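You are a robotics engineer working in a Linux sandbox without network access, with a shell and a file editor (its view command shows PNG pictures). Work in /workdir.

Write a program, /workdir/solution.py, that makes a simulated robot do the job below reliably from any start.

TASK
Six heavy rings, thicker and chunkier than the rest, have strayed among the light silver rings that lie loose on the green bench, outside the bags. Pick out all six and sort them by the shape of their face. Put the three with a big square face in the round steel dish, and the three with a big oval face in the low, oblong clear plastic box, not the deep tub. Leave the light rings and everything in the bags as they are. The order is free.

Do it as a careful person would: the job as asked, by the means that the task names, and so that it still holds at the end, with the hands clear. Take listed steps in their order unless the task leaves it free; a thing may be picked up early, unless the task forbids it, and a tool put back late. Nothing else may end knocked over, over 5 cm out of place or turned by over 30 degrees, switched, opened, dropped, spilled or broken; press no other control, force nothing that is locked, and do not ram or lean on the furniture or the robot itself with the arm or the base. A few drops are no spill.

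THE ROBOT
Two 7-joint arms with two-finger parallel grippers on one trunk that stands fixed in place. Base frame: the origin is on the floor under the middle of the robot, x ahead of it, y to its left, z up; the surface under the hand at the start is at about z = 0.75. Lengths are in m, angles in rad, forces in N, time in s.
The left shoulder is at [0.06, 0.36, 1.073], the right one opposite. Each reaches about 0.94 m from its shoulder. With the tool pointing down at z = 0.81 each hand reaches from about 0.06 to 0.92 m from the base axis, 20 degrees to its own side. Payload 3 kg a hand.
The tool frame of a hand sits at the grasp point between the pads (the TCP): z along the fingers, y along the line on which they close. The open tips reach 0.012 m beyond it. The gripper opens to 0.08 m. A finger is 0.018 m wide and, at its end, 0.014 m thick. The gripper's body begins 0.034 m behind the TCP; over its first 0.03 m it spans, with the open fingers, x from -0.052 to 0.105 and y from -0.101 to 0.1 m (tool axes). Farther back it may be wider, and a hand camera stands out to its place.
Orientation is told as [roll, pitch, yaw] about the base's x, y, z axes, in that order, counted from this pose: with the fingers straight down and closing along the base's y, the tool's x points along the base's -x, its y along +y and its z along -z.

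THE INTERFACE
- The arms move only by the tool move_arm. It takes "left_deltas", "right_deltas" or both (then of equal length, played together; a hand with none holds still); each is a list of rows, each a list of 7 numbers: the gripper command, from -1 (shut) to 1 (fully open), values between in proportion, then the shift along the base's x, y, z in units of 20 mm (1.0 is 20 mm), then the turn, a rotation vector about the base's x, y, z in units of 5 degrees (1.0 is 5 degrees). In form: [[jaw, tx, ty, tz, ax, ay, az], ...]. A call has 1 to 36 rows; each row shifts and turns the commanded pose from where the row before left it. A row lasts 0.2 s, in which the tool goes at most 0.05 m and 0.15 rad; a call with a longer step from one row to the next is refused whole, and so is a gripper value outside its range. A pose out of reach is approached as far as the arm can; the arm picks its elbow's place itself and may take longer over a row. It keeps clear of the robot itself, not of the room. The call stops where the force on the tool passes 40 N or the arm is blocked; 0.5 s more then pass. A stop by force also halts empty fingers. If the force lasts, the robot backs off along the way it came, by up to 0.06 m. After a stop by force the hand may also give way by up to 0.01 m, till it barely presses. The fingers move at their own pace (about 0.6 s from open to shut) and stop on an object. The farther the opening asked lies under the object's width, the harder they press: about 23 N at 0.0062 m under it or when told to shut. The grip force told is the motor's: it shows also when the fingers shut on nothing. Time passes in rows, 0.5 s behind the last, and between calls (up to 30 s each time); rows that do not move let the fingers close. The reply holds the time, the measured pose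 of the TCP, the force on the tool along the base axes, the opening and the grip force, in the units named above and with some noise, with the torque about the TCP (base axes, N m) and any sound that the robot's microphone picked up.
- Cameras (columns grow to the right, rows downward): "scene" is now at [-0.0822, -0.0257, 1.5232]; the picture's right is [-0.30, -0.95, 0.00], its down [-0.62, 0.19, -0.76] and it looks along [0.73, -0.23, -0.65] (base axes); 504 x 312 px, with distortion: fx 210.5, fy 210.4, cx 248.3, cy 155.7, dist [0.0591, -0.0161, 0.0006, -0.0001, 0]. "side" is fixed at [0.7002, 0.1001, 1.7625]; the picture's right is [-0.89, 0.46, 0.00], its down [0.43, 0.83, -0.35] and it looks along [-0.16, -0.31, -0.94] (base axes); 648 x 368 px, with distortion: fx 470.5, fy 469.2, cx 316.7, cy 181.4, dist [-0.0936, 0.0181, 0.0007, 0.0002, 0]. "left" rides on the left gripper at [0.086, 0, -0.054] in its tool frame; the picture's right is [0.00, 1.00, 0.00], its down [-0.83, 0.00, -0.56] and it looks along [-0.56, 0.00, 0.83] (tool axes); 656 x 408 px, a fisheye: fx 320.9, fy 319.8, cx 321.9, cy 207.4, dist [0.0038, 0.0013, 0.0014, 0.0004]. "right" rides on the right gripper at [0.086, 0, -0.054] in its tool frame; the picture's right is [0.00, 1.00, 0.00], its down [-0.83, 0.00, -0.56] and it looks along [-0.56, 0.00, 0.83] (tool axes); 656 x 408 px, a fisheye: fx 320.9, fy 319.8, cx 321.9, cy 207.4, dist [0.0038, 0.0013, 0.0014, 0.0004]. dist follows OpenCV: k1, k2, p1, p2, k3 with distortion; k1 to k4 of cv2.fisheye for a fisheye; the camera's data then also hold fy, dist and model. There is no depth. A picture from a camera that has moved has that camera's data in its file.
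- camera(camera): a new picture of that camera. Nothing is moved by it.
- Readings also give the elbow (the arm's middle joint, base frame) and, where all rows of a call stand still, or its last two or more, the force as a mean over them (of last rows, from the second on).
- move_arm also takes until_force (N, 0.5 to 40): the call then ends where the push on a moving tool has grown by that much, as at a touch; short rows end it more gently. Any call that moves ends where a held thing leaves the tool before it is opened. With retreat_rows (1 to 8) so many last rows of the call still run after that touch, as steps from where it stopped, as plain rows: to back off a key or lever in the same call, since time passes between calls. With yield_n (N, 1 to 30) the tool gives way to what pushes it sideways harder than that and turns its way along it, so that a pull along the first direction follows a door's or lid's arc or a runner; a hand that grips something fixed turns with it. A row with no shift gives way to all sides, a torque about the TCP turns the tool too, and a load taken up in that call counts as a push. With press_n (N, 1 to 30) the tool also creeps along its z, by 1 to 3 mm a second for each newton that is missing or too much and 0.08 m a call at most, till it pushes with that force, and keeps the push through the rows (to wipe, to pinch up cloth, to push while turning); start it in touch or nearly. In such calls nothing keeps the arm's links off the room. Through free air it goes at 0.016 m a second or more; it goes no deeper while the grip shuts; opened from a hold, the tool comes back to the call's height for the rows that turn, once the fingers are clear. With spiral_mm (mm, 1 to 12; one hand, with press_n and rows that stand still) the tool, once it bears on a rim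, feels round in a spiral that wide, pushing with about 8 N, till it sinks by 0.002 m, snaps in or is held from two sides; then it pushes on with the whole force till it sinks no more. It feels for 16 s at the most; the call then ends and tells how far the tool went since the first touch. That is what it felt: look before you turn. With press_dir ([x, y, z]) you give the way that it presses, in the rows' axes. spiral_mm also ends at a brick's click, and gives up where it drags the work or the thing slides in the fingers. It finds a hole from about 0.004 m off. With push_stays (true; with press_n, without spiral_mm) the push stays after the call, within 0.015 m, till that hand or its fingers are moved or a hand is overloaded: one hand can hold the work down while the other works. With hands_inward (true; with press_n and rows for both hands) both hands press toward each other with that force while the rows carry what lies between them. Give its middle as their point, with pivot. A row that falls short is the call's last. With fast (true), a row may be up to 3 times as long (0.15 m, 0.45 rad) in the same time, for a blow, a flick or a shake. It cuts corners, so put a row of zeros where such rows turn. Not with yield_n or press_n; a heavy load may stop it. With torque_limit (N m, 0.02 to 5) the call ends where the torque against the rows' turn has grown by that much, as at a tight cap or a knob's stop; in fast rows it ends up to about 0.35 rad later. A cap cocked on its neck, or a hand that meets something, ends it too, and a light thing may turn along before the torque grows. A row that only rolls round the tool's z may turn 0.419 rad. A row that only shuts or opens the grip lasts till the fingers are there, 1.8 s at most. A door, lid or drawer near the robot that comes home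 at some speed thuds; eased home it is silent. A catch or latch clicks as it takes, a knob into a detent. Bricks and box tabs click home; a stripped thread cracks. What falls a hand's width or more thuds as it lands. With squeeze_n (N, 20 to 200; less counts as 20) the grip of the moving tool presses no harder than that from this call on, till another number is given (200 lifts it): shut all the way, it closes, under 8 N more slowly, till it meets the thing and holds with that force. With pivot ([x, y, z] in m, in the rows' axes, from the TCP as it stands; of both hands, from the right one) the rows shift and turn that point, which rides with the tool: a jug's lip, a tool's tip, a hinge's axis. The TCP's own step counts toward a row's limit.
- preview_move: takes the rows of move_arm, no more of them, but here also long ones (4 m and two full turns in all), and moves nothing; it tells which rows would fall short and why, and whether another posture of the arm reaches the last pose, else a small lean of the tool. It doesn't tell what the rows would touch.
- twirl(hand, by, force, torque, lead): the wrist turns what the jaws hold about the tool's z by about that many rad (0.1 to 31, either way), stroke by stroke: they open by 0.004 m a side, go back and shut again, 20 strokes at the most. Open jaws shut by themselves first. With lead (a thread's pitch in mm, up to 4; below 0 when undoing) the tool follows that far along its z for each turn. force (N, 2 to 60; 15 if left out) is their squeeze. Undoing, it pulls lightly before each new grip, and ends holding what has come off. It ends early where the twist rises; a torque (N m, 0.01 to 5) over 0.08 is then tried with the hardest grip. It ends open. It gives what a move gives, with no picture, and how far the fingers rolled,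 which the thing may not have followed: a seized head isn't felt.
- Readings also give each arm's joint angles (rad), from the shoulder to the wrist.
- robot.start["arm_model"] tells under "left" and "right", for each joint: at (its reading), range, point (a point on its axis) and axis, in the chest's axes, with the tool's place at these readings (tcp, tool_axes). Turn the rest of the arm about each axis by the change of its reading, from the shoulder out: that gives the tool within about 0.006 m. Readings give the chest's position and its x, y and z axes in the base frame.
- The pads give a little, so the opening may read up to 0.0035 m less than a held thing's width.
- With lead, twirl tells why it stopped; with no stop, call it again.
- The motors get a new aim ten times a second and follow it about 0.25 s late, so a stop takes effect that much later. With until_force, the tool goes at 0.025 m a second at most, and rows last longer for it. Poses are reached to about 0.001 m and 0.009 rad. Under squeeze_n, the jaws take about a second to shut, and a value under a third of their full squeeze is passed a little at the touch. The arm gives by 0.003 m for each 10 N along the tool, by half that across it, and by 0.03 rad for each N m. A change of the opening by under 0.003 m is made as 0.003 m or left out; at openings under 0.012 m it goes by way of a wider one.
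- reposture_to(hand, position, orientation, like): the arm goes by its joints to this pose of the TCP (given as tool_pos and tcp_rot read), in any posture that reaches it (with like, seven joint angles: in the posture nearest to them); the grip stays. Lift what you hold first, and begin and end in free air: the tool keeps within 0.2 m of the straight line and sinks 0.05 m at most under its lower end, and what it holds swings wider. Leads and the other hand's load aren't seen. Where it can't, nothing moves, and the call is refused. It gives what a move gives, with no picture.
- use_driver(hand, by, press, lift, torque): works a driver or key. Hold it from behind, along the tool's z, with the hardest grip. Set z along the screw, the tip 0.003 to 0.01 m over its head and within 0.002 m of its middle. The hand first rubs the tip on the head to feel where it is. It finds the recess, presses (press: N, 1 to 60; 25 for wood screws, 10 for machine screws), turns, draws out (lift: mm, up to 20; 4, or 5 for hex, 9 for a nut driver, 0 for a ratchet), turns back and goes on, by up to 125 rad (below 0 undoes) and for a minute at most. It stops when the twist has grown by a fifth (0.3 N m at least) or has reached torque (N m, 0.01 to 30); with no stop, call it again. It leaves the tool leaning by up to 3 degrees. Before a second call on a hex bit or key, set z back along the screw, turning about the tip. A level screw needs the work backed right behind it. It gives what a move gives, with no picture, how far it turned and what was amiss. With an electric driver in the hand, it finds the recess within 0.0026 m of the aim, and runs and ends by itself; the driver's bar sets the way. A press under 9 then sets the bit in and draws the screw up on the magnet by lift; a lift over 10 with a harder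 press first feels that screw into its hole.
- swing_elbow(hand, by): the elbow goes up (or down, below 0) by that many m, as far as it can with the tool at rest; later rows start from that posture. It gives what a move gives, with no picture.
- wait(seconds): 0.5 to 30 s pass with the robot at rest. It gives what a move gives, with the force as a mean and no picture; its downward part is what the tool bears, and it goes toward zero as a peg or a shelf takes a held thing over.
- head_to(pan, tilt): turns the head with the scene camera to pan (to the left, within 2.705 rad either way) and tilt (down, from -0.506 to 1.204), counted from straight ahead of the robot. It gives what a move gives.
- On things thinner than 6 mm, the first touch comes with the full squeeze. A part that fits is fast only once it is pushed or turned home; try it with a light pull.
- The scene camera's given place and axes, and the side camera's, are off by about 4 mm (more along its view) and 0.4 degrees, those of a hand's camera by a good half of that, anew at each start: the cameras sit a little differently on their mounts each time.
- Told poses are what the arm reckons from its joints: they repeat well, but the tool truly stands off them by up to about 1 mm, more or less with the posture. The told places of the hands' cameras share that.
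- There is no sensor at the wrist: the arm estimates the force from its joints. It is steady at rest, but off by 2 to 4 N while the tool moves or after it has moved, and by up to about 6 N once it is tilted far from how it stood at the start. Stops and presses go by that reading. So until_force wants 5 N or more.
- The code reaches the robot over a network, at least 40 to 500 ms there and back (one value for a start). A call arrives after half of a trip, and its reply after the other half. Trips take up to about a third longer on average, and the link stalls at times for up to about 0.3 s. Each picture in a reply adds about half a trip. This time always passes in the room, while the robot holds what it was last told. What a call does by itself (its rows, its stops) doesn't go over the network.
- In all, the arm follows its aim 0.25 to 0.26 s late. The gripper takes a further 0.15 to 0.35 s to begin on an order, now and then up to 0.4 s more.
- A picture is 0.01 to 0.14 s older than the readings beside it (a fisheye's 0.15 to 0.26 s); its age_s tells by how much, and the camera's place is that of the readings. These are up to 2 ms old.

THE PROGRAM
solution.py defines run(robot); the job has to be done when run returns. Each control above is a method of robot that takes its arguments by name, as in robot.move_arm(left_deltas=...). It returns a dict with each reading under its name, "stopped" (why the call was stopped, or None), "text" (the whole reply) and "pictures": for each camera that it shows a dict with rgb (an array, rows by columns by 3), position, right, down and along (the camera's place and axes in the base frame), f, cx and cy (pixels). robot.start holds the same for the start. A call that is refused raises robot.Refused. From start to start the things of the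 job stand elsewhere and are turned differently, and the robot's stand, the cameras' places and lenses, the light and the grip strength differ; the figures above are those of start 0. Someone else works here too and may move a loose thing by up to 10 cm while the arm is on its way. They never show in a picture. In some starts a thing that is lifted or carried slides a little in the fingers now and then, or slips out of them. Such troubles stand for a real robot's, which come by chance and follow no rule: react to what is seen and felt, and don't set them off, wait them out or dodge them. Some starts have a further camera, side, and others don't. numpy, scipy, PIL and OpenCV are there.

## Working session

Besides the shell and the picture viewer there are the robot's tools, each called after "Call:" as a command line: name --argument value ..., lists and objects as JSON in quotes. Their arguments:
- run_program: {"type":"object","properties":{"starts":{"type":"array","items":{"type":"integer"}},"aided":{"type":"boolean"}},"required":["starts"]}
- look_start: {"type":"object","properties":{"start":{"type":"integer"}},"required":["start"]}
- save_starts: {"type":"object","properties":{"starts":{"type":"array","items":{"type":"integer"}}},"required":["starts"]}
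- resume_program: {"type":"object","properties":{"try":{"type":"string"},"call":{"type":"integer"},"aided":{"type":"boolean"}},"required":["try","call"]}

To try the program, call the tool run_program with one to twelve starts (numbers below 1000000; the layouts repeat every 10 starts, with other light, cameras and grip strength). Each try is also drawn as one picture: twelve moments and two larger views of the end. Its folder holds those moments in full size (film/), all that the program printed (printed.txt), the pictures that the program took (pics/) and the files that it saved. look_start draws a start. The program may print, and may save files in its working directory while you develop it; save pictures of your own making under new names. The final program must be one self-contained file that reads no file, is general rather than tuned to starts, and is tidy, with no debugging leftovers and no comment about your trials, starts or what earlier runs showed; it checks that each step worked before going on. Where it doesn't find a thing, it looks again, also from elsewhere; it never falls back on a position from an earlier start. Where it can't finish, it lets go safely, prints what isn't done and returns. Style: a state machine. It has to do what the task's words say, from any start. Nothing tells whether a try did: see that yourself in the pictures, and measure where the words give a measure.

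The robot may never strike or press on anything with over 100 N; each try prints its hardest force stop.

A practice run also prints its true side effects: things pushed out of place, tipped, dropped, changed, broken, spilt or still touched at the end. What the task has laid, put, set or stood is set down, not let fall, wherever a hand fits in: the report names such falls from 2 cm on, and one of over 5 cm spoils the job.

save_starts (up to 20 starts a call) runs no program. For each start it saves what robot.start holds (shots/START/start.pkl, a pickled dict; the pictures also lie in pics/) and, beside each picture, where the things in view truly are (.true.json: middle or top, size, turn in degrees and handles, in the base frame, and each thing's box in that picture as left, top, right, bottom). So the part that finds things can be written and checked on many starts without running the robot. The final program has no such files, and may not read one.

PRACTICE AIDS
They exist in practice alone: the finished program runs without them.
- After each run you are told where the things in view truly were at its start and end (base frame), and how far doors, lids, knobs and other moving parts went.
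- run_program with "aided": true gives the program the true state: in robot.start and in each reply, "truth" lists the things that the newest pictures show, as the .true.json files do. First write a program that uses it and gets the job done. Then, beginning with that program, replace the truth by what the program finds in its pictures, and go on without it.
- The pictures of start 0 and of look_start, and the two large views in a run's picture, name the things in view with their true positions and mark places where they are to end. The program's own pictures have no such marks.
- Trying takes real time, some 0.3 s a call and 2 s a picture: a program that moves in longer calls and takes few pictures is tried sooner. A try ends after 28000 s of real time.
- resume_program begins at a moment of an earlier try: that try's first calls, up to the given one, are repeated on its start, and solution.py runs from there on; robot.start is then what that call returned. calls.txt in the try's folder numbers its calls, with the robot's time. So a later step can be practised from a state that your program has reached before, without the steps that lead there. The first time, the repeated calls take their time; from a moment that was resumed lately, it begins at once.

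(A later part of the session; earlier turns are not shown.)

```bash
cd /workdir && for s in 124; do grep -v spots runs/013_start$s/trace.txt | sed -E 's/ \[\[.*//; s/\(.r., //' | cut -c1-140 | awk '/CHOOSE|SURVEY|CARRY/{printf "%s ", $1; next} {print}' | sed -n '14,200p' | cut -c1-170; done
```

```text
CARRY    DROP at [0.4789, 0.0346, 0.853]
VERIFY [0.479, 0.035, 0.853], [2.342], [0.011, -0.024], 0.0) None
SURVEY CHOOSE INSPECT [0.659, 0.039, 0.96], [3.204], [0.347, -0.002], 0.08) ([0.418, 0.025], 1.3, None, None)
IDENTIFY [0.416, 0.022, 0.85], [0.824], [-0.001, 0.001], 0.08) ([0.42, 0.026], 1.3, [0.419, 0.026, 0.01, -0.047], None)
GRASP [0.421, 0.027, 0.795], [3.119], [0.0, 0.0], 0.0382) ([0.419, 0.026], 1.3, [0.418, 0.026, 0.01, -0.014], 'oval')
CARRY PLACE [0.338, 0.135, 0.86], [2.339], [0.0, 0.003], 0.0218) ([0.419, 0.026], 1.3, [0.418, 0.026, 0.01, -0.014], 'oval')
   DROP at [0.3636, 0.1128, 0.8549]
VERIFY [0.364, 0.113, 0.855], [2.347], [0.001, 0.001], 0.0) None
SURVEY CHOOSE INSPECT [0.66, 0.04, 0.959], [3.206], [0.347, -0.003], 0.08) ([0.614, -0.142], 1.3, None, None)
IDENTIFY [0.61, -0.144, 0.851], [0.372], [0.001, -0.002], 0.08) ([0.615, -0.143], 1.3, [0.614, -0.142, 0.009, -0.272], None)
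GRASP [0.615, -0.143, 0.796], [2.868], [-0.001, 0.002], 0.0382) ([0.615, -0.143], 1.3, [0.613, -0.142, 0.008, -0.225], 'square')
CARRY PLACE [0.399, -0.308, 0.86], [2.826], [-0.004, 0.003], 0.0187) ([0.615, -0.143], 1.3, [0.613, -0.142, 0.008, -0.225], 'square')
VERIFY [0.44, -0.314, 0.779], [2.725], [0.002, -0.006], 0.0277) None
SURVEY CHOOSE INSPECT [0.66, 0.04, 0.96], [3.206], [0.347, -0.003], 0.0796) ([0.489, 0.028], 1.3, None, None)
IDENTIFY [0.485, 0.026, 0.85], [0.733], [0.005, -0.002], 0.0796) ([0.49, 0.028], 1.3, [0.489, 0.029, 0.009, 5.423], None)
GRASP [0.49, 0.028, 0.795], [2.232], [0.001, 0.004], 0.0378) ([0.489, 0.028], 1.3, [0.488, 0.029, 0.008, 5.498], 'oval')
CARRY PLACE [0.341, 0.138, 0.86], [2.335], [-0.005, 0.001], 0.0199) ([0.489, 0.028], 1.3, [0.488, 0.029, 0.008, 5.498], 'oval')
RECOVER [0.363, 0.113, 0.79], [2.368], [0.004, 0.0], 0.0199) ([0.489, 0.028], 1.3, [0.488, 0.029, 0.008, 5.498], 'oval')
CARRY PLACE [0.339, 0.134, 0.86], [2.323], [0.001, 0.004], 0.0195) ([0.489, 0.028], 1.3, [0.488, 0.029, 0.008, 5.498], 'oval')
VERIFY [0.358, 0.144, 0.779], [2.375], [-0.004, -0.001], 0.0285) None
SURVEY CHOOSE INSPECT [0.66, 0.04, 0.96], [3.199], [0.343, -0.003], 0.08) ([0.485, -0.172], 1.3, None, None)
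IDENTIFY [0.482, -0.173, 0.851], [0.417], [0.005, -0.002], 0.08) ([0.486, -0.172], 1.3, [0.485, -0.171, 0.009, 5.254], None)
GRASP [0.487, -0.172, 0.794], [2.115], [-0.001, -0.003], 0.0378) ([0.487, -0.172], 1.3, [0.486, -0.171, 0.009, 5.292], 'square')
CARRY PLACE [0.41, -0.296, 0.861], [1.927], [0.004, -0.001], 0.0199) ([0.487, -0.172], 1.3, [0.486, -0.171, 0.009, 5.292], 'square')
VERIFY [0.417, -0.29, 0.777], [1.833], [0.001, 0.0], 0.0289) None
SURVEY CHOOSE INSPECT [0.66, 0.04, 0.96], [3.201], [0.346, 0.005], 0.08) ([0.703, -0.196], 1.28, None, None)
IDENTIFY [0.699, -0.197, 0.85], [0.25], [0.004, 0.001], 0.08) ([0.701, -0.196], 1.28, [0.702, -0.196, 0.01, 3.683], None)
GRASP [0.701, -0.196, 0.796], [0.548], [-0.007, -0.002], 0.0378) ([0.702, -0.196], 1.28, [0.703, -0.195, 0.01, 3.693], 'square')
CARRY PLACE [0.431, -0.305, 0.86], [0.53], [0.001, 0.009], 0.0215) ([0.702, -0.196], 1.28, [0.703, -0.195, 0.01, 3.693], 'square')
VERIFY [0.394, -0.314, 0.778], [0.63], [-0.005, -0.001], 0.0304) None
CHOOSE INSPECT [0.367, 0.11, 0.86], [-0.677], [0.004, -0.006], 0.0796) ([0.554, -0.423], 1.21, None, None)
IDENTIFY [0.551, -0.422, 0.85], [-0.125], [-0.007, -0.002], 0.0796) ([0.554, -0.421], 1.21, [0.555, -0.422, 0.009, 2.415], None)
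GRASP [0.554, -0.421, 0.795], [-0.721], [0.003, 0.0], 0.0378) ([0.554, -0.422], 1.21, [0.555, -0.423, 0.009, 2.358], 'oval')
CARRY PLACE [0.365, 0.11, 0.859], [-0.78], [-0.0, 0.003], 0.0207) ([0.554, -0.422], 1.21, [0.555, -0.423, 0.009, 2.358], 'oval')
RECOVER [0.355, 0.107, 0.79], [-0.789], [-0.001, 0.001], 0.0207) ([0.554, -0.422], 1.21, [0.555, -0.423, 0.009, 2.358], 'oval')
CARRY PLACE [0.338, 0.133, 0.86], [2.328], [0.0, 0.003], 0.0207) ([0.554, -0.422], 1.21, [0.555, -0.423, 0.009, 2.358], 'oval')
VERIFY [0.382, 0.132, 0.779], [2.365], [0.006, 0.001], 0.0296) None
SURVEY CHOOSE INSPECT [0.659, 0.04, 0.96], [3.206], [0.353, -0.002], 0.0796) ([0.855, -0.478], 0.98, None, None)
CHOOSE INSPECT [0.855, -0.478, 0.85], [-0.146], [0.063, -0.007], 0.0796) ([0.73, -0.121], 0.89, None, None)
CHOOSE INSPECT [0.726, -0.122, 0.85], [0.342], [-0.001, -0.003], 0.0796) ([0.827, -0.037], 0.88, None, None)
CHOOSE INSPECT [0.835, -0.034, 0.849], [0.397], [0.291, 0.127], 0.0796) ([0.773, -0.191], 0.87, None, None)
CHOOSE INSPECT [0.769, -0.192, 0.85], [0.23], [-0.001, -0.004], 0.0796) ([0.843, -0.108], 0.86, None, None)
IDENTIFY [0.849, -0.106, 0.85], [0.313], [0.208, 0.065], 0.0796) ([0.84, -0.111], 0.86, [0.84, -0.11, 0.009, 4.853], None)
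CHOOSE INSPECT [0.851, -0.111, 0.829], [2.207], [0.277, -0.144], 0.0382) ([0.751, -0.098], 0.81, None, None)
CHOOSE INSPECT [0.747, -0.1, 0.85], [0.361], [-0.003, -0.006], 0.08) ([0.947, 0.091], 0.78, None, None)
RECOVER ('l', [0.72, 0.159, 0.961], [-0.297], [-0.237, 0.075], 0.08) ([0.947, 0.091], 0.78, None, None)
SURVEY CHOOSE INSPECT [0.64, -0.04, 0.94], [3.194], [0.349, 0.002], 0.08) ([0.902, -0.474], 0.82, None, None)
CHOOSE INSPECT [0.914, -0.476, 0.85], [-0.129], [0.433, -0.058], 0.08) ([0.774, -0.237], 0.8, None, None)
IDENTIFY [0.77, -0.238, 0.851], [0.169], [-0.001, -0.005], 0.08) ([0.786, -0.249], 0.8, [0.785, -0.25, 0.008, 6.529], None)
CHOOSE INSPECT [0.776, -0.244, 0.811], [2.749], [-0.001, -0.002], 0.0382) ([0.793, -0.37], 0.72, None, None)
IDENTIFY [0.789, -0.371, 0.85], [-0.014], [0.002, -0.0], 0.08) ([0.795, -0.369], 0.72, [0.794, -0.37, 0.009, 0.692], None)
CHOOSE INSPECT [0.798, -0.368, 0.811], [-1.913], [-0.001, 0.004], 0.0374) ([0.855, -0.475], 1.02, None, None)
CHOOSE VERIFY [0.855, -0.479, 0.85], [0.758], [0.071, -0.007], 0.08) None
SURVEY CHOOSE INSPECT [0.58, 0.1, 0.96], [3.199], [0.348, -0.0], 0.08) ([0.772, -0.189], 0.92, None, None)
CHOOSE INSPECT [0.771, -0.194, 0.85], [1.436], [0.0, 0.002], 0.08) ([0.788, -0.229], 0.64, None, None)
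IDENTIFY [0.783, -0.23, 0.851], [0.182], [-0.002, -0.0], 0.08) ([0.787, -0.23], 0.64, [0.788, -0.229, 0.009, 3.768], None)
CHOOSE INSPECT [0.786, -0.231, 0.811], [0.88], [-0.007, -0.003], 0.0378) ([0.75, -0.097], 0.85, None, None)
CHOOSE INSPECT [0.75, -0.102, 0.85], [1.564], [-0.004, 0.004], 0.08) ([0.843, -0.109], 0.79, None, None)
CHOOSE VERIFY [0.849, -0.11, 0.849], [0.908], [0.212, 0.07], 0.08) None
SURVEY CHOOSE INSPECT [0.66, 0.04, 0.96], [3.202], [0.352, -0.002], 0.08) ([0.785, -0.25], 1.05, None, None)
IDENTIFY [0.784, -0.255, 0.851], [1.354], [-0.0, -0.001], 0.08) ([0.787, -0.251], 1.05, [0.786, -0.252, 0.008, 0.41], None)
CHOOSE INSPECT [0.775, -0.246, 0.809], [2.948], [-0.002, 0.002], 0.0378) ([0.827, -0.037], 0.89, None, None)
CHOOSE INSPECT [0.836, -0.035, 0.85], [0.801], [0.297, 0.121], 0.08) ([0.9, 0.077], 0.72, None, None)
RECOVER ('l', [0.714, 0.14, 0.96], [-0.321], [-0.234, 0.076], 0.08) ([0.9, 0.077], 0.72, None, None)
SURVEY CHOOSE INSPECT [0.639, -0.041, 0.94], [3.201], [0.351, 0.004], 0.08) ([0.787, -0.23], 1.1, None, None)
CHOOSE INSPECT [0.787, -0.234, 0.85], [1.379], [0.0, -0.005], 0.08) ([0.824, -0.185], 0.8, None, None)
CHOOSE INSPECT [0.82, -0.186, 0.85], [0.225], [-0.004, 0.001], 0.08) ([0.855, -0.475], 1.06, None, None)
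IDENTIFY [0.857, -0.473, 0.849], [-1.046], [0.067, -0.013], 0.08) ([0.854, -0.477], 1.06, [0.853, -0.476, 0.008, 5.294], None)
GRASP [0.853, -0.453, 0.81], [1.849], [0.073, -0.009], 0.0378) ([0.857, -0.483], 1.06, [0.856, -0.482, 0.009, 5.448], 'oval')
CARRY PLACE [0.341, 0.134, 0.861], [2.327], [0.001, 0.002], 0.0187) ([0.857, -0.483], 1.06, [0.856, -0.482, 0.009, 5.448], 'oval')
RECOVER [0.345, 0.094, 0.79], [2.355], [0.0, 0.0], 0.0183) ([0.857, -0.483], 1.06, [0.856, -0.482, 0.009, 5.448], 'oval')
CARRY PLACE [0.339, 0.133, 0.861], [2.325], [-0.005, 0.002], 0.0183) ([0.857, -0.483], 1.06, [0.856, -0.482, 0.009, 5.448], 'oval')
VERIFY [0.333, 0.118, 0.779], [2.356], [0.004, -0.003], 0.0273) None
SURVEY CHOOSE FINISH [0.66, 0.04, 0.959], [3.199], [0.347, -0.0], 0.08) None
```

```bash
cd /workdir; ls; ls dev runs; wc -l dev/main.py; sed -n 1,420p dev/main.py
```

```text
dev
pics
runs
shots
solution.py
start0
summ.py
dev:
base.py
cand.pkl
collect.py
cont.pkl
data.py
faces.pkl
fits.pkl
geo.py
main.py
maps.pkl
obs.pkl
pc.py
rp.py
sol_v0.py
sol_v1.py
t1.py
t10.py
t11.py
t12.py
t13.py
t14.py
t15.py
t16.py
t17.py
t18.py
t19.py
t2.py
t20.py
t3.py
t4.py
t5.py
t6.py
t7.py
t8.py
t9.py
tail_drop.py
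tail_trace.py
u1.py
u2.py
u3.py
u4.py
u5.py
u6.py
u7.py
u8.py
ves.pkl

runs:
002_start7
003_start0
004_start0
005_start6
006_start0
007_start1
007_start3
008_start20
008_start21
008_start22
008_start23
008_start24
008_start25
008_start26
008_start27
008_start28
008_start29
008_start32
008_start34
009_start0
010_start100
011_start100
011_start101
012_start102
012_start103
012_start104
012_start105
012_start106
012_start107
012_start108
012_start109
012_start110
012_start111
012_start112
012_start113
013_start120
013_start121
013_start122
013_start123
013_start124
013_start125
013_start126
013_start127
1187 dev/main.py
"""Sorts six heavy signet rings by their face: square into the steel dish, oval into the low box.

Everything is found with the hand cameras. The job is a state machine (class Job):

    SURVEY -> CHOOSE -> INSPECT -> IDENTIFY -> GRASP -> CARRY -> PLACE -> VERIFY -> CHOOSE ...

RELAY passes a ring to the other arm, RECOVER follows a move that failed, FINISH clears the hands.
Lengths are in metres and angles in radians, in the base frame unless they are said to be otherwise.
"""
import math
from dataclasses import dataclass
from enum import Enum, auto

import cv2
import numpy as np
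from scipy.optimize import least_squares
from scipy.spatial.transform import Rotation

# The bench.
BENCH_Z = 0.75
AREA = ((0.24, 1.0), (-0.72, 0.46))     # x and y range that is searched and mapped
CLEAR_Z = 0.85                          # from this TCP height on, the hand passes over bags and vessels

# A heavy ring lies on its side, tilted, since it is much wider at the face than at the back.
RINGS_PER_SHAPE = 3
RING_RADIUS = 0.012
RING_Z = 0.757
RIM_Z = 0.7618
RIM_TILT = 0.35
FACE_Z = 0.7582
FACE_TILT = 0.18
FACE_PIXEL = 0.00025
LIKELY, POSSIBLE = 1.14, 0.6            # ranks from which a spot is looked at first, and at all

# The hand, in its tool frame.
FINGERS_DOWN = np.diag([-1.0, 1.0, -1.0])
CAMERA_AT = np.array([0.086, 0.0, -0.055])
CAMERA_AXES = np.array([[0.0, 1.0, 0.0], [-0.8264, 0.0, -0.563], [-0.563, 0.0, 0.8264]])
PAD_MIDDLES = np.array([[0.0, -0.0455, 0.0035], [0.0, 0.0455, 0.0035]])
OPEN, GRASP_OPENING, RELEASE_PLAY, EMPTY_WIDTH = 0.08, 0.038, 0.009, 0.005
WRIST_REACH = 0.703
RING_RANGE, VESSEL_RANGE = 0.83, 0.79   # level distances from the shoulder up to which an arm works
TOUCH_FORCE = 8

# Places to survey from (TCP x, y, z, yaw, lean of the fingers along x), and their shifts when it is repeated.
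SURVEY_ROUTE = (
    (0.49, -0.36, 1.07, 0.0, -0.3), (0.49, 0.02, 1.07, 0.0, -0.3),
    (0.60, 0.03, 0.95, 0.0, -0.05), (0.66, -0.17, 0.95, 0.0, -0.12), (0.66, -0.38, 0.95, 0.0, -0.12),
    (0.76, -0.40, 0.96, 3.0, 0.35), (0.75, -0.18, 0.96, 3.1, 0.35), (0.66, 0.04, 0.96, 3.2, 0.35),
)
SURVEY_SHIFTS = ((0.0, 0.0, 0.0), (-0.02, -0.08, -0.02), (-0.08, 0.06, 0.0))


class Trouble(Exception):
    """A move could not be planned or did not arrive."""


class Slipped(Exception):
    """The held ring has left the fingers."""


# ---------------------------------------------------------------------------------------- geometry

def wrap(angle, period=2 * math.pi):
    return (angle + period / 2) % period - period / 2


def unit(angle):
    return np.stack([np.cos(angle), np.sin(angle)], -1)


def length(vectors):
    return np.linalg.norm(vectors, axis=-1)


def turned(xy, angle):
    cos, sin = np.cos(angle), np.sin(angle)
    return np.stack([xy[..., 0] * cos - xy[..., 1] * sin, xy[..., 0] * sin + xy[..., 1] * cos], -1)


def at_height(xy, z):
    xy = np.asarray(xy, float)
    return np.concatenate([xy, np.broadcast_to(z, xy.shape[:-1])[..., None]], -1)


def combinations(*values):
    """All combinations of the given values, one row each."""
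    return np.stack(np.meshgrid(*values, indexing="ij"), -1).reshape(-1, len(values))


def square_grid(half, step):
    ticks = np.arange(-round(half / step), round(half / step) + 1) * step
    return np.stack(np.meshgrid(ticks, ticks, indexing="ij"), -1)


def area_grid(step):
    return np.stack(np.meshgrid(*(np.arange(*span, step) for span in AREA), indexing="ij"), -1)


def disc(radius, step, inner=0.0):
    r = length(square_grid(radius, step))
    return ((r >= inner) & (r <= radius)).astype(np.uint8)


def disc_mean(image, radius, step, inner=0.0):
    kernel = disc(radius, step, inner).astype(np.float32)
    return cv2.filter2D(image.astype(np.float32), -1, kernel / kernel.sum())


def blur(image, sigma):
    return cv2.GaussianBlur(image, (0, 0), sigma)


def peaks(image, spacing, floor, most):
    """Indices of the highest local maxima of an image."""
    top = (image >= cv2.dilate(image, np.ones((spacing, spacing), np.uint8))) & (image > floor)
    return [tuple(index) for index in np.argwhere(top)[np.argsort(-image[top])[:most]]]


def climb(score, start, step, rounds):
    """Pattern search for a maximum of score, which rates rows of parameters."""
    moves = combinations(*[(0, -1, 1) if size else (0,) for size in step]) * step
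    for _ in range(rounds):
        values = score(start + moves)
        best = int(np.argmax(values))
        start = start + moves[best]
        if best == 0:
            moves = moves / 2
    return float(values[best]), start


def tool_axes(yaw, lean):
    """The tool's axes as columns. lean points where the fingertips swing to, its length is the angle."""
    tilt = Rotation.from_rotvec(at_height(np.asarray(lean)[..., ::-1] * (1, -1), 0.0))
    spin = Rotation.from_rotvec(np.multiply.outer(yaw, (0.0, 0.0, 1.0)))
    return (tilt * spin).as_matrix() @ FINGERS_DOWN


def sight_line(target, eye):
    return target + (eye - target) * np.linspace(0.1, 0.7, 13)[:, None]


def hand_points(opening):
    """Points on the underside of the hand in the tool frame: (fingers, body with camera)."""
    fingers = [(x, side * (opening / 2 + out), z) for x in (-0.009, 0, 0.009) for side in (-1, 1)
               for out, z in ((0, 0.012), (0.007, 0.012), (0.014, 0.012), (0.02, -0.014), (0.026, -0.022))]
    body = [(x, y, -0.034) for x in (-0.022, 0.022) for y in np.linspace(-0.102, 0.102, 17)]
    body += [(0, -0.102, -0.034), (0, 0.102, -0.034), (-0.052, -0.018, -0.044), (-0.052, 0.018, -0.044)]
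    body += [(x, y, z) for x, z in ((0.075, -0.06), (0.095, -0.048), (0.113, -0.07)) for y in (-0.015, 0.015)]
    return np.array(fingers), np.array(body)


@dataclass
class Pose:
    """A pose of the TCP, or many of them."""
    pos: np.ndarray
    yaw: np.ndarray
    lean: np.ndarray

    def __getitem__(self, index):
        return Pose(self.pos[index], self.yaw[index], self.lean[index])

    @property
    def axes(self):
        return tool_axes(self.yaw, self.lean)

    def place(self, points):
        """Where points of the tool frame lie."""
        return self.pos[..., None, :] + points @ np.swapaxes(self.axes, -1, -2)

    def drawn_back(self, z):
        """This pose, drawn back along the fingers until it is at least that high."""
        along = self.axes[..., 2]
        rise = np.maximum(z - self.pos[..., 2:], 0.0)
        return Pose(self.pos + along / along[..., 2:] * rise, self.yaw, self.lean)


# ---------------------------------------------------------------------------------------- pictures

def fisheye(picture, points):
    """Pixels of points that are given in the camera's own axes."""
    off_axis = length(points[..., :2]) + 1e-9
    angle = np.arctan2(off_axis, points[..., 2])
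    bent = angle * np.polyval([*picture["dist"][::-1], 1.0], angle * angle)
    scale = (bent / off_axis)[..., None] * (picture["f"], picture["fy"])
    return points[..., :2] * scale + (picture["cx"], picture["cy"])


def hand_pixels(picture, points, mount_error=0.0):
    return fisheye(picture, (np.asarray(points) - CAMERA_AT) @ CAMERA_AXES.T - mount_error)


def find_mount_error(pictures):
    """How far the camera sits off its told place, from where the open hand's black pads show."""
    brightness = np.max([blur(p["rgb"], 1.0).max(-1) for p in pictures], 0)
    found = []
    for u, v in hand_pixels(pictures[0], PAD_MIDDLES).astype(int):
        window = brightness[v - 55:v + 56, u - 55:u + 56]
        black, usual = np.percentile(window, (10, 50))
        pad = (window < black + 0.35 * (usual - black)).astype(np.uint8)
        pad = cv2.morphologyEx(pad, cv2.MORPH_OPEN, np.ones((9, 9), np.uint8))
        count, _, stats, middles = cv2.connectedComponentsWithStats(pad)
        if count < 2:
            return np.zeros(3)
        found.append(middles[1 + np.argmax(stats[1:, cv2.CC_STAT_AREA])] + (u - 55, v - 55))
    fit = least_squares(lambda error: (hand_pixels(pictures[0], PAD_MIDDLES, error) - found).ravel(),
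                        np.zeros(3), x_scale=1e-3)
    return fit.x if np.abs(fit.fun).max() < 4 and length(fit.x) < 0.015 else np.zeros(3)


def log_colours(picture):
    return np.log(blur(picture["rgb"].astype(np.float32), 0.6) + 12)


def find_bench_tint(pictures):
    """Log of red over green on the bare bench, the greenest thing that fills much of the pictures."""
    colours = np.array([log_colours(p)[20:280:2, 100:550:2] for p in pictures])
    return float(np.percentile(colours[..., 0] - colours[..., 1], 25)) + 0.05


class View:
    """A hand camera's picture, as layers that are read at points in space."""

    def __init__(self, picture, mount_error, bench_tint, opening):
        self.picture = picture
        self.axes = np.array([picture["right"], picture["down"], picture["along"]], float)
        self.eye = np.array(picture["position"], float) + mount_error @ self.axes
        colours = log_colours(picture)
        self.red, self.green = colours[..., 0].copy(), colours[..., 1].copy()
        self.thing = np.clip((blur(self.red - self.green, 0.8) - bench_tint - 0.14) / 0.2, 0, 1)
        self.seen = self._past_the_hand(opening)

    def _past_the_hand(self, opening):
        middle = np.array([self.picture["cx"], self.picture["cy"]])
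        corners = [(0.009, opening / 2 + 0.014, 0.012), (-0.009, opening / 2, 0.012)]
        (outer, tip), (inner, _) = hand_pixels(self.picture, corners) - middle
        v, u = np.indices(self.red.shape) - middle[::-1, None, None]
        below = v - tip + 18
        beside = (np.abs(u) > outer + 16 + below) & (below < 80)
        between = (np.abs(u) < inner - 18) & (below < 95) & (opening > 0.035)
        seen = ((below < 0) | beside | between) & (np.hypot(u, v) < 1.04 * self.picture["f"])
        seen[[0, -1]] = seen[:, [0, -1]] = False
        return seen.astype(np.float32)

    def read(self, points, *layers):
        """The layers' values at an array of points, one array for each layer."""
        pixels = fisheye(self.picture, (points - self.eye) @ self.axes.T).astype(np.float32)
        pixels = pixels.reshape(-1, *pixels.shape[-2:])
        return [cv2.remap(layer, pixels, None, cv2.INTER_LINEAR, borderMode=cv2.BORDER_REPLICATE)
                .reshape(points.shape[:-1]) for layer in layers]

    def sees(self, xy, vessels):
        """Which places on the bench show well: steeply enough, and behind neither hand nor vessel."""
        points = at_height(xy, RING_Z)
        seen = self.read(points, self.seen)[0] > 0.99
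        seen &= length(xy - self.eye[:2]) < 1.35 * (self.eye[2] - RING_Z)
        for vessel in vessels:
            for z in np.linspace(RING_Z, vessel.rim, 4):
                on_ray = xy + (self.eye[:2] - xy) * (z - RING_Z) / (self.eye[2] - RING_Z)
                seen &= vessel.distance(on_ray, z) > 0.005
        return seen

    def shows_bare(self, xy):
        """Whether there is only bench where a ring at this place would be."""
        return self.read(at_height(xy + square_grid(0.008, 0.001), RIM_Z), self.thing)[0].mean() < 0.12


# ------------------------------------------------------------------------------------------- rings

@dataclass(eq=False)
class Ring:
    """A spot that may hold a heavy ring, with what is known about it so far."""
    xy: np.ndarray
    rank: float
    rim: np.ndarray = None      # x, y, radius of its upper rim, and the direction of its face
    across: float = 0.0         # the best direction for the fingers to close along
    shape: str = None

    def take_rim(self, rim):
        self.rim, self.across = rim, rim[3] + math.pi / 2
        self.xy = rim[:2] + 0.0013 * unit(rim[3])


def rim_points(rims, radius):
    """Points on circles in the planes of the rims."""
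    local = radius[..., None, None] * unit(np.linspace(0, 2 * math.pi, 28, endpoint=False))
    xy = rims[..., None, :2] + turned(local * (math.cos(RIM_TILT), 1), rims[..., 3:])
    return at_height(xy, RIM_Z + local[..., 0] * math.sin(RIM_TILT))


def fit_rim(view, xy, span, known=None):
    """Fits the bright, tilted upper rim of a lying heavy ring near xy. Returns (score, rim)."""
    def score(rims):
        on, inside, outside = (view.read(rim_points(rims, rims[:, 2] + step), view.red)[0]
                               for step in (0, -0.0026, 0.0026))
        value = (np.tanh((on - inside) / 1.2) + 0.6 * np.tanh((on - outside) / 1.2)).mean(-1)
        if known is not None:
            value = value - 0.5 * (rims[:, 3] - known[3]) ** 2 - (220 * (rims[:, 2] - known[2])) ** 2
        return value

    steps = np.arange(-span, span + 1e-6, 0.0016 if known is None else 0.001)
    radii, facings = ((0.0085, 0.0098), np.arange(8) * math.pi / 4) if known is None else known[2:]
    rims = combinations(xy[0] + steps, xy[1] + steps, radii, facings)
    fits = [climb(score, rim, (0.0008, 0.0008, 0.0005, 0.3), 12) for rim in rims[np.argsort(-score(rims))[:3]]]
    return max(fits, key=lambda fit: fit[0])


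def bore_darkness(view, rim):
    """How much darker than the bench around it the bore is; that of a thin, light ring hardly is."""
    bore, = view.read(rim_points(rim, rim[2] * np.array([0.2, 0.4, 0.6])), view.green)
    around = rim[:2] + np.array([0.021, 0.025])[:, None, None] * unit(np.linspace(0, 2 * math.pi, 28))
    thing, green = view.read(at_height(around, RING_Z), view.thing, view.green)
    return float(np.median(green[thing <= np.median(thing)]) - bore.mean())


def find_rings(view, vessels):
    """Dark holes with a bright rim and small lone blobs, ranked by how like a heavy ring they look."""
    step = 0.0015
    grid = area_grid(step)
    thing, red, green = view.read(at_height(grid, RIM_Z), view.thing, view.red, view.green)
    seen = view.sees(grid, vessels)
    usable = disc_mean(seen, 0.012, step) > 0.85
    around = disc_mean(thing * seen, 0.027, step, 0.019)
    blob = disc_mean(thing * seen, 0.012, step) - around
    hole = np.minimum(disc_mean(red, 0.0115, step, 0.007) - disc_mean(red, 0.004, step) - 0.5 * around,
                      disc_mean(green, 0.024, step, 0.016) - disc_mean(green, 0.004, step))
    rings = []
    for index in peaks(hole * usable, 13, 0.25, 12) + peaks(blob * usable, 13, 0.2, 12):
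        if all(length(grid[index] - ring.xy) > 0.014 for ring in rings):
            score, rim = fit_rim(view, grid[index], 0.0064)
            bore = np.clip(bore_darkness(view, rim), 0, min(0.6, 2 * abs(score)))
            rank = min(score, 0.7) + bore - 1.3 * around[index]
            rings.append(Ring(rim[:2] if score > 0.4 else grid[index], float(rank)))
    return rings


def find_lump(view, xy):
    """Middle and long direction of a ring-sized thing near xy, seen from straight above, or None."""
    step = 0.0005
    grid = xy + square_grid(0.035, step)
    thing, = view.read(at_height(grid, RIM_Z), view.thing)
    mask = cv2.morphologyEx((thing > 0.4).astype(np.uint8), cv2.MORPH_CLOSE, disc(0.003, step))
    lumps = []
    for contour in cv2.findContours(mask, cv2.RETR_EXTERNAL, cv2.CHAIN_APPROX_NONE)[0]:
        (column, row), sides, angle = cv2.minAreaRect(contour)
        middle = grid[0, 0] + np.array([row, column]) * step
        if 0.016 < max(sides) * step < 0.032 and min(sides) * step > 0.009 and length(middle - xy) < 0.018:
            lumps.append((middle, (math.pi / 2 if sides[0] > sides[1] else 0.0) - math.radians(angle)))
    return min(lumps, key=lambda lump: length(lump[0] - xy), default=None)


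def relief(image):
    return blur(image, 1.6) - blur(image, 6)


def face_pattern(shape, scale):
    """The highlights and grooves of a face, drawn in millimetres about its middle."""
    y, x = np.moveaxis(square_grid(0.0075, FACE_PIXEL) * (-1000, 1000) / scale, -1, 0)

    def spot(side, up, width, height):
        return np.exp(-((np.abs(x) - side) / width) ** 4 - ((y - up) / height) ** 2)

    def oval(width, height):
        return np.exp(-((np.hypot(x / width, (y - 1.1) / height) - 1) * width / 0.6) ** 2)

    if shape == "square":       # straight upper edge, a cross in relief, straight lower edge
        drawing = (spot(0, 5.6, 3.9, 1.0) + spot(2.1, 0.2, 1.3, 1.1) + 0.6 * spot(0, -2.7, 0.8, 0.9)
                   + 0.5 * spot(0, -5.2, 5.5, 1.1))
    else:                       # a boss in an oval groove, with a highlight above and below
        drawing = (spot(0, 4.6, 1.8, 0.8) + 1.2 * spot(0, -6.2, 1.3, 0.9) - 0.3 * oval(5.1, 5.4)
                   + 0.25 * oval(3.9, 4.0) * (y > 0) + 0.25 * oval(6.2, 6.6) * (y < -1))
    return relief(drawing.astype(np.float32))


def read_face(view, rim):
    """'square' or 'oval' where the ring's face matches one pattern well and clearly better, else None."""
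    down, side = np.moveaxis(square_grid(0.012, FACE_PIXEL), -1, 0)
    local = np.stack([rim[2] + 0.003 + down * math.sin(FACE_TILT), side], -1)
    points = at_height(rim[:2] + turned(local, rim[3]), FACE_Z - down * math.cos(FACE_TILT))
    face = relief(view.read(points, view.red)[0])[10:-10, 10:-10]
    (worse, _), (better, shape) = sorted(
        (max(cv2.matchTemplate(face, face_pattern(shape, scale), cv2.TM_CCOEFF_NORMED).max()
             for scale in (0.92, 1.0, 1.08)), shape) for shape in ("square", "oval"))
    return shape if better > 0.56 and better - worse > 0.17 else None


# ------------------------------------------------------------------------------- vessels and bench

class Vessel:
    """The dish or the box: a rounded rectangle at its rim, narrower by taper at its foot."""

    def __init__(self, name, half, corner, taper, rim, floor):
        self.name, self.half, self.corner = name, np.array(half), corner
        self.taper, self.rim, self.floor = taper, rim, floor
        self.round = half[0] == half[1]
        self.pose = None        # x, y, direction of the long axis
        self.count = 0          # rings seen to lie in it
        rays = unit(np.linspace(0, 2 * math.pi, 72, endpoint=False))[:, None] * np.arange(0.03, 0.1, 1e-4)[:, None]
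        self.outline = rays[np.arange(len(rays)), np.abs(self._local_distance(rays)).argmin(1)]
        normals = self.outline - np.clip(self.outline, corner - self.half, self.half - corner)
        self.normals = normals / length(normals)[:, None]

    def _local_distance(self, xy):
        beyond = np.abs(xy) - (self.half - self.corner)
        x, y = beyond[..., 0], beyond[..., 1]
        return np.hypot(np.maximum(x, 0), np.maximum(y, 0)) + np.minimum(np.maximum(x, y), 0) - self.corner

    def distance(self, xy, z):
        """Level distance from the wall at height z; below zero inside."""
        depth = np.clip((self.rim - z) / (self.rim - BENCH_Z), 0, 1)
        return self._local_distance(turned(xy - self.pose[:2], -self.pose[2])) + self.taper * depth

    def _outline_score(self, view, poses):
        """How well the outlines at these poses part something grey from the green bench."""
        normals = turned(self.normals, poses[:, 2:])
        edge = poses[:, None, :2] + turned(self.outline, poses[:, 2:])
        if not self.round:      # the foot of the clear box shows outside its rim; the dish mirrors the bench
            shrink = (view.eye[2] - self.rim) / (view.eye[2] - BENCH_Z)
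            foot = view.eye[:2] + (edge - self.taper * normals - view.eye[:2]) * shrink
            edge = np.where(((foot - edge) * normals).sum(-1, keepdims=True) > 0, foot, edge)
```

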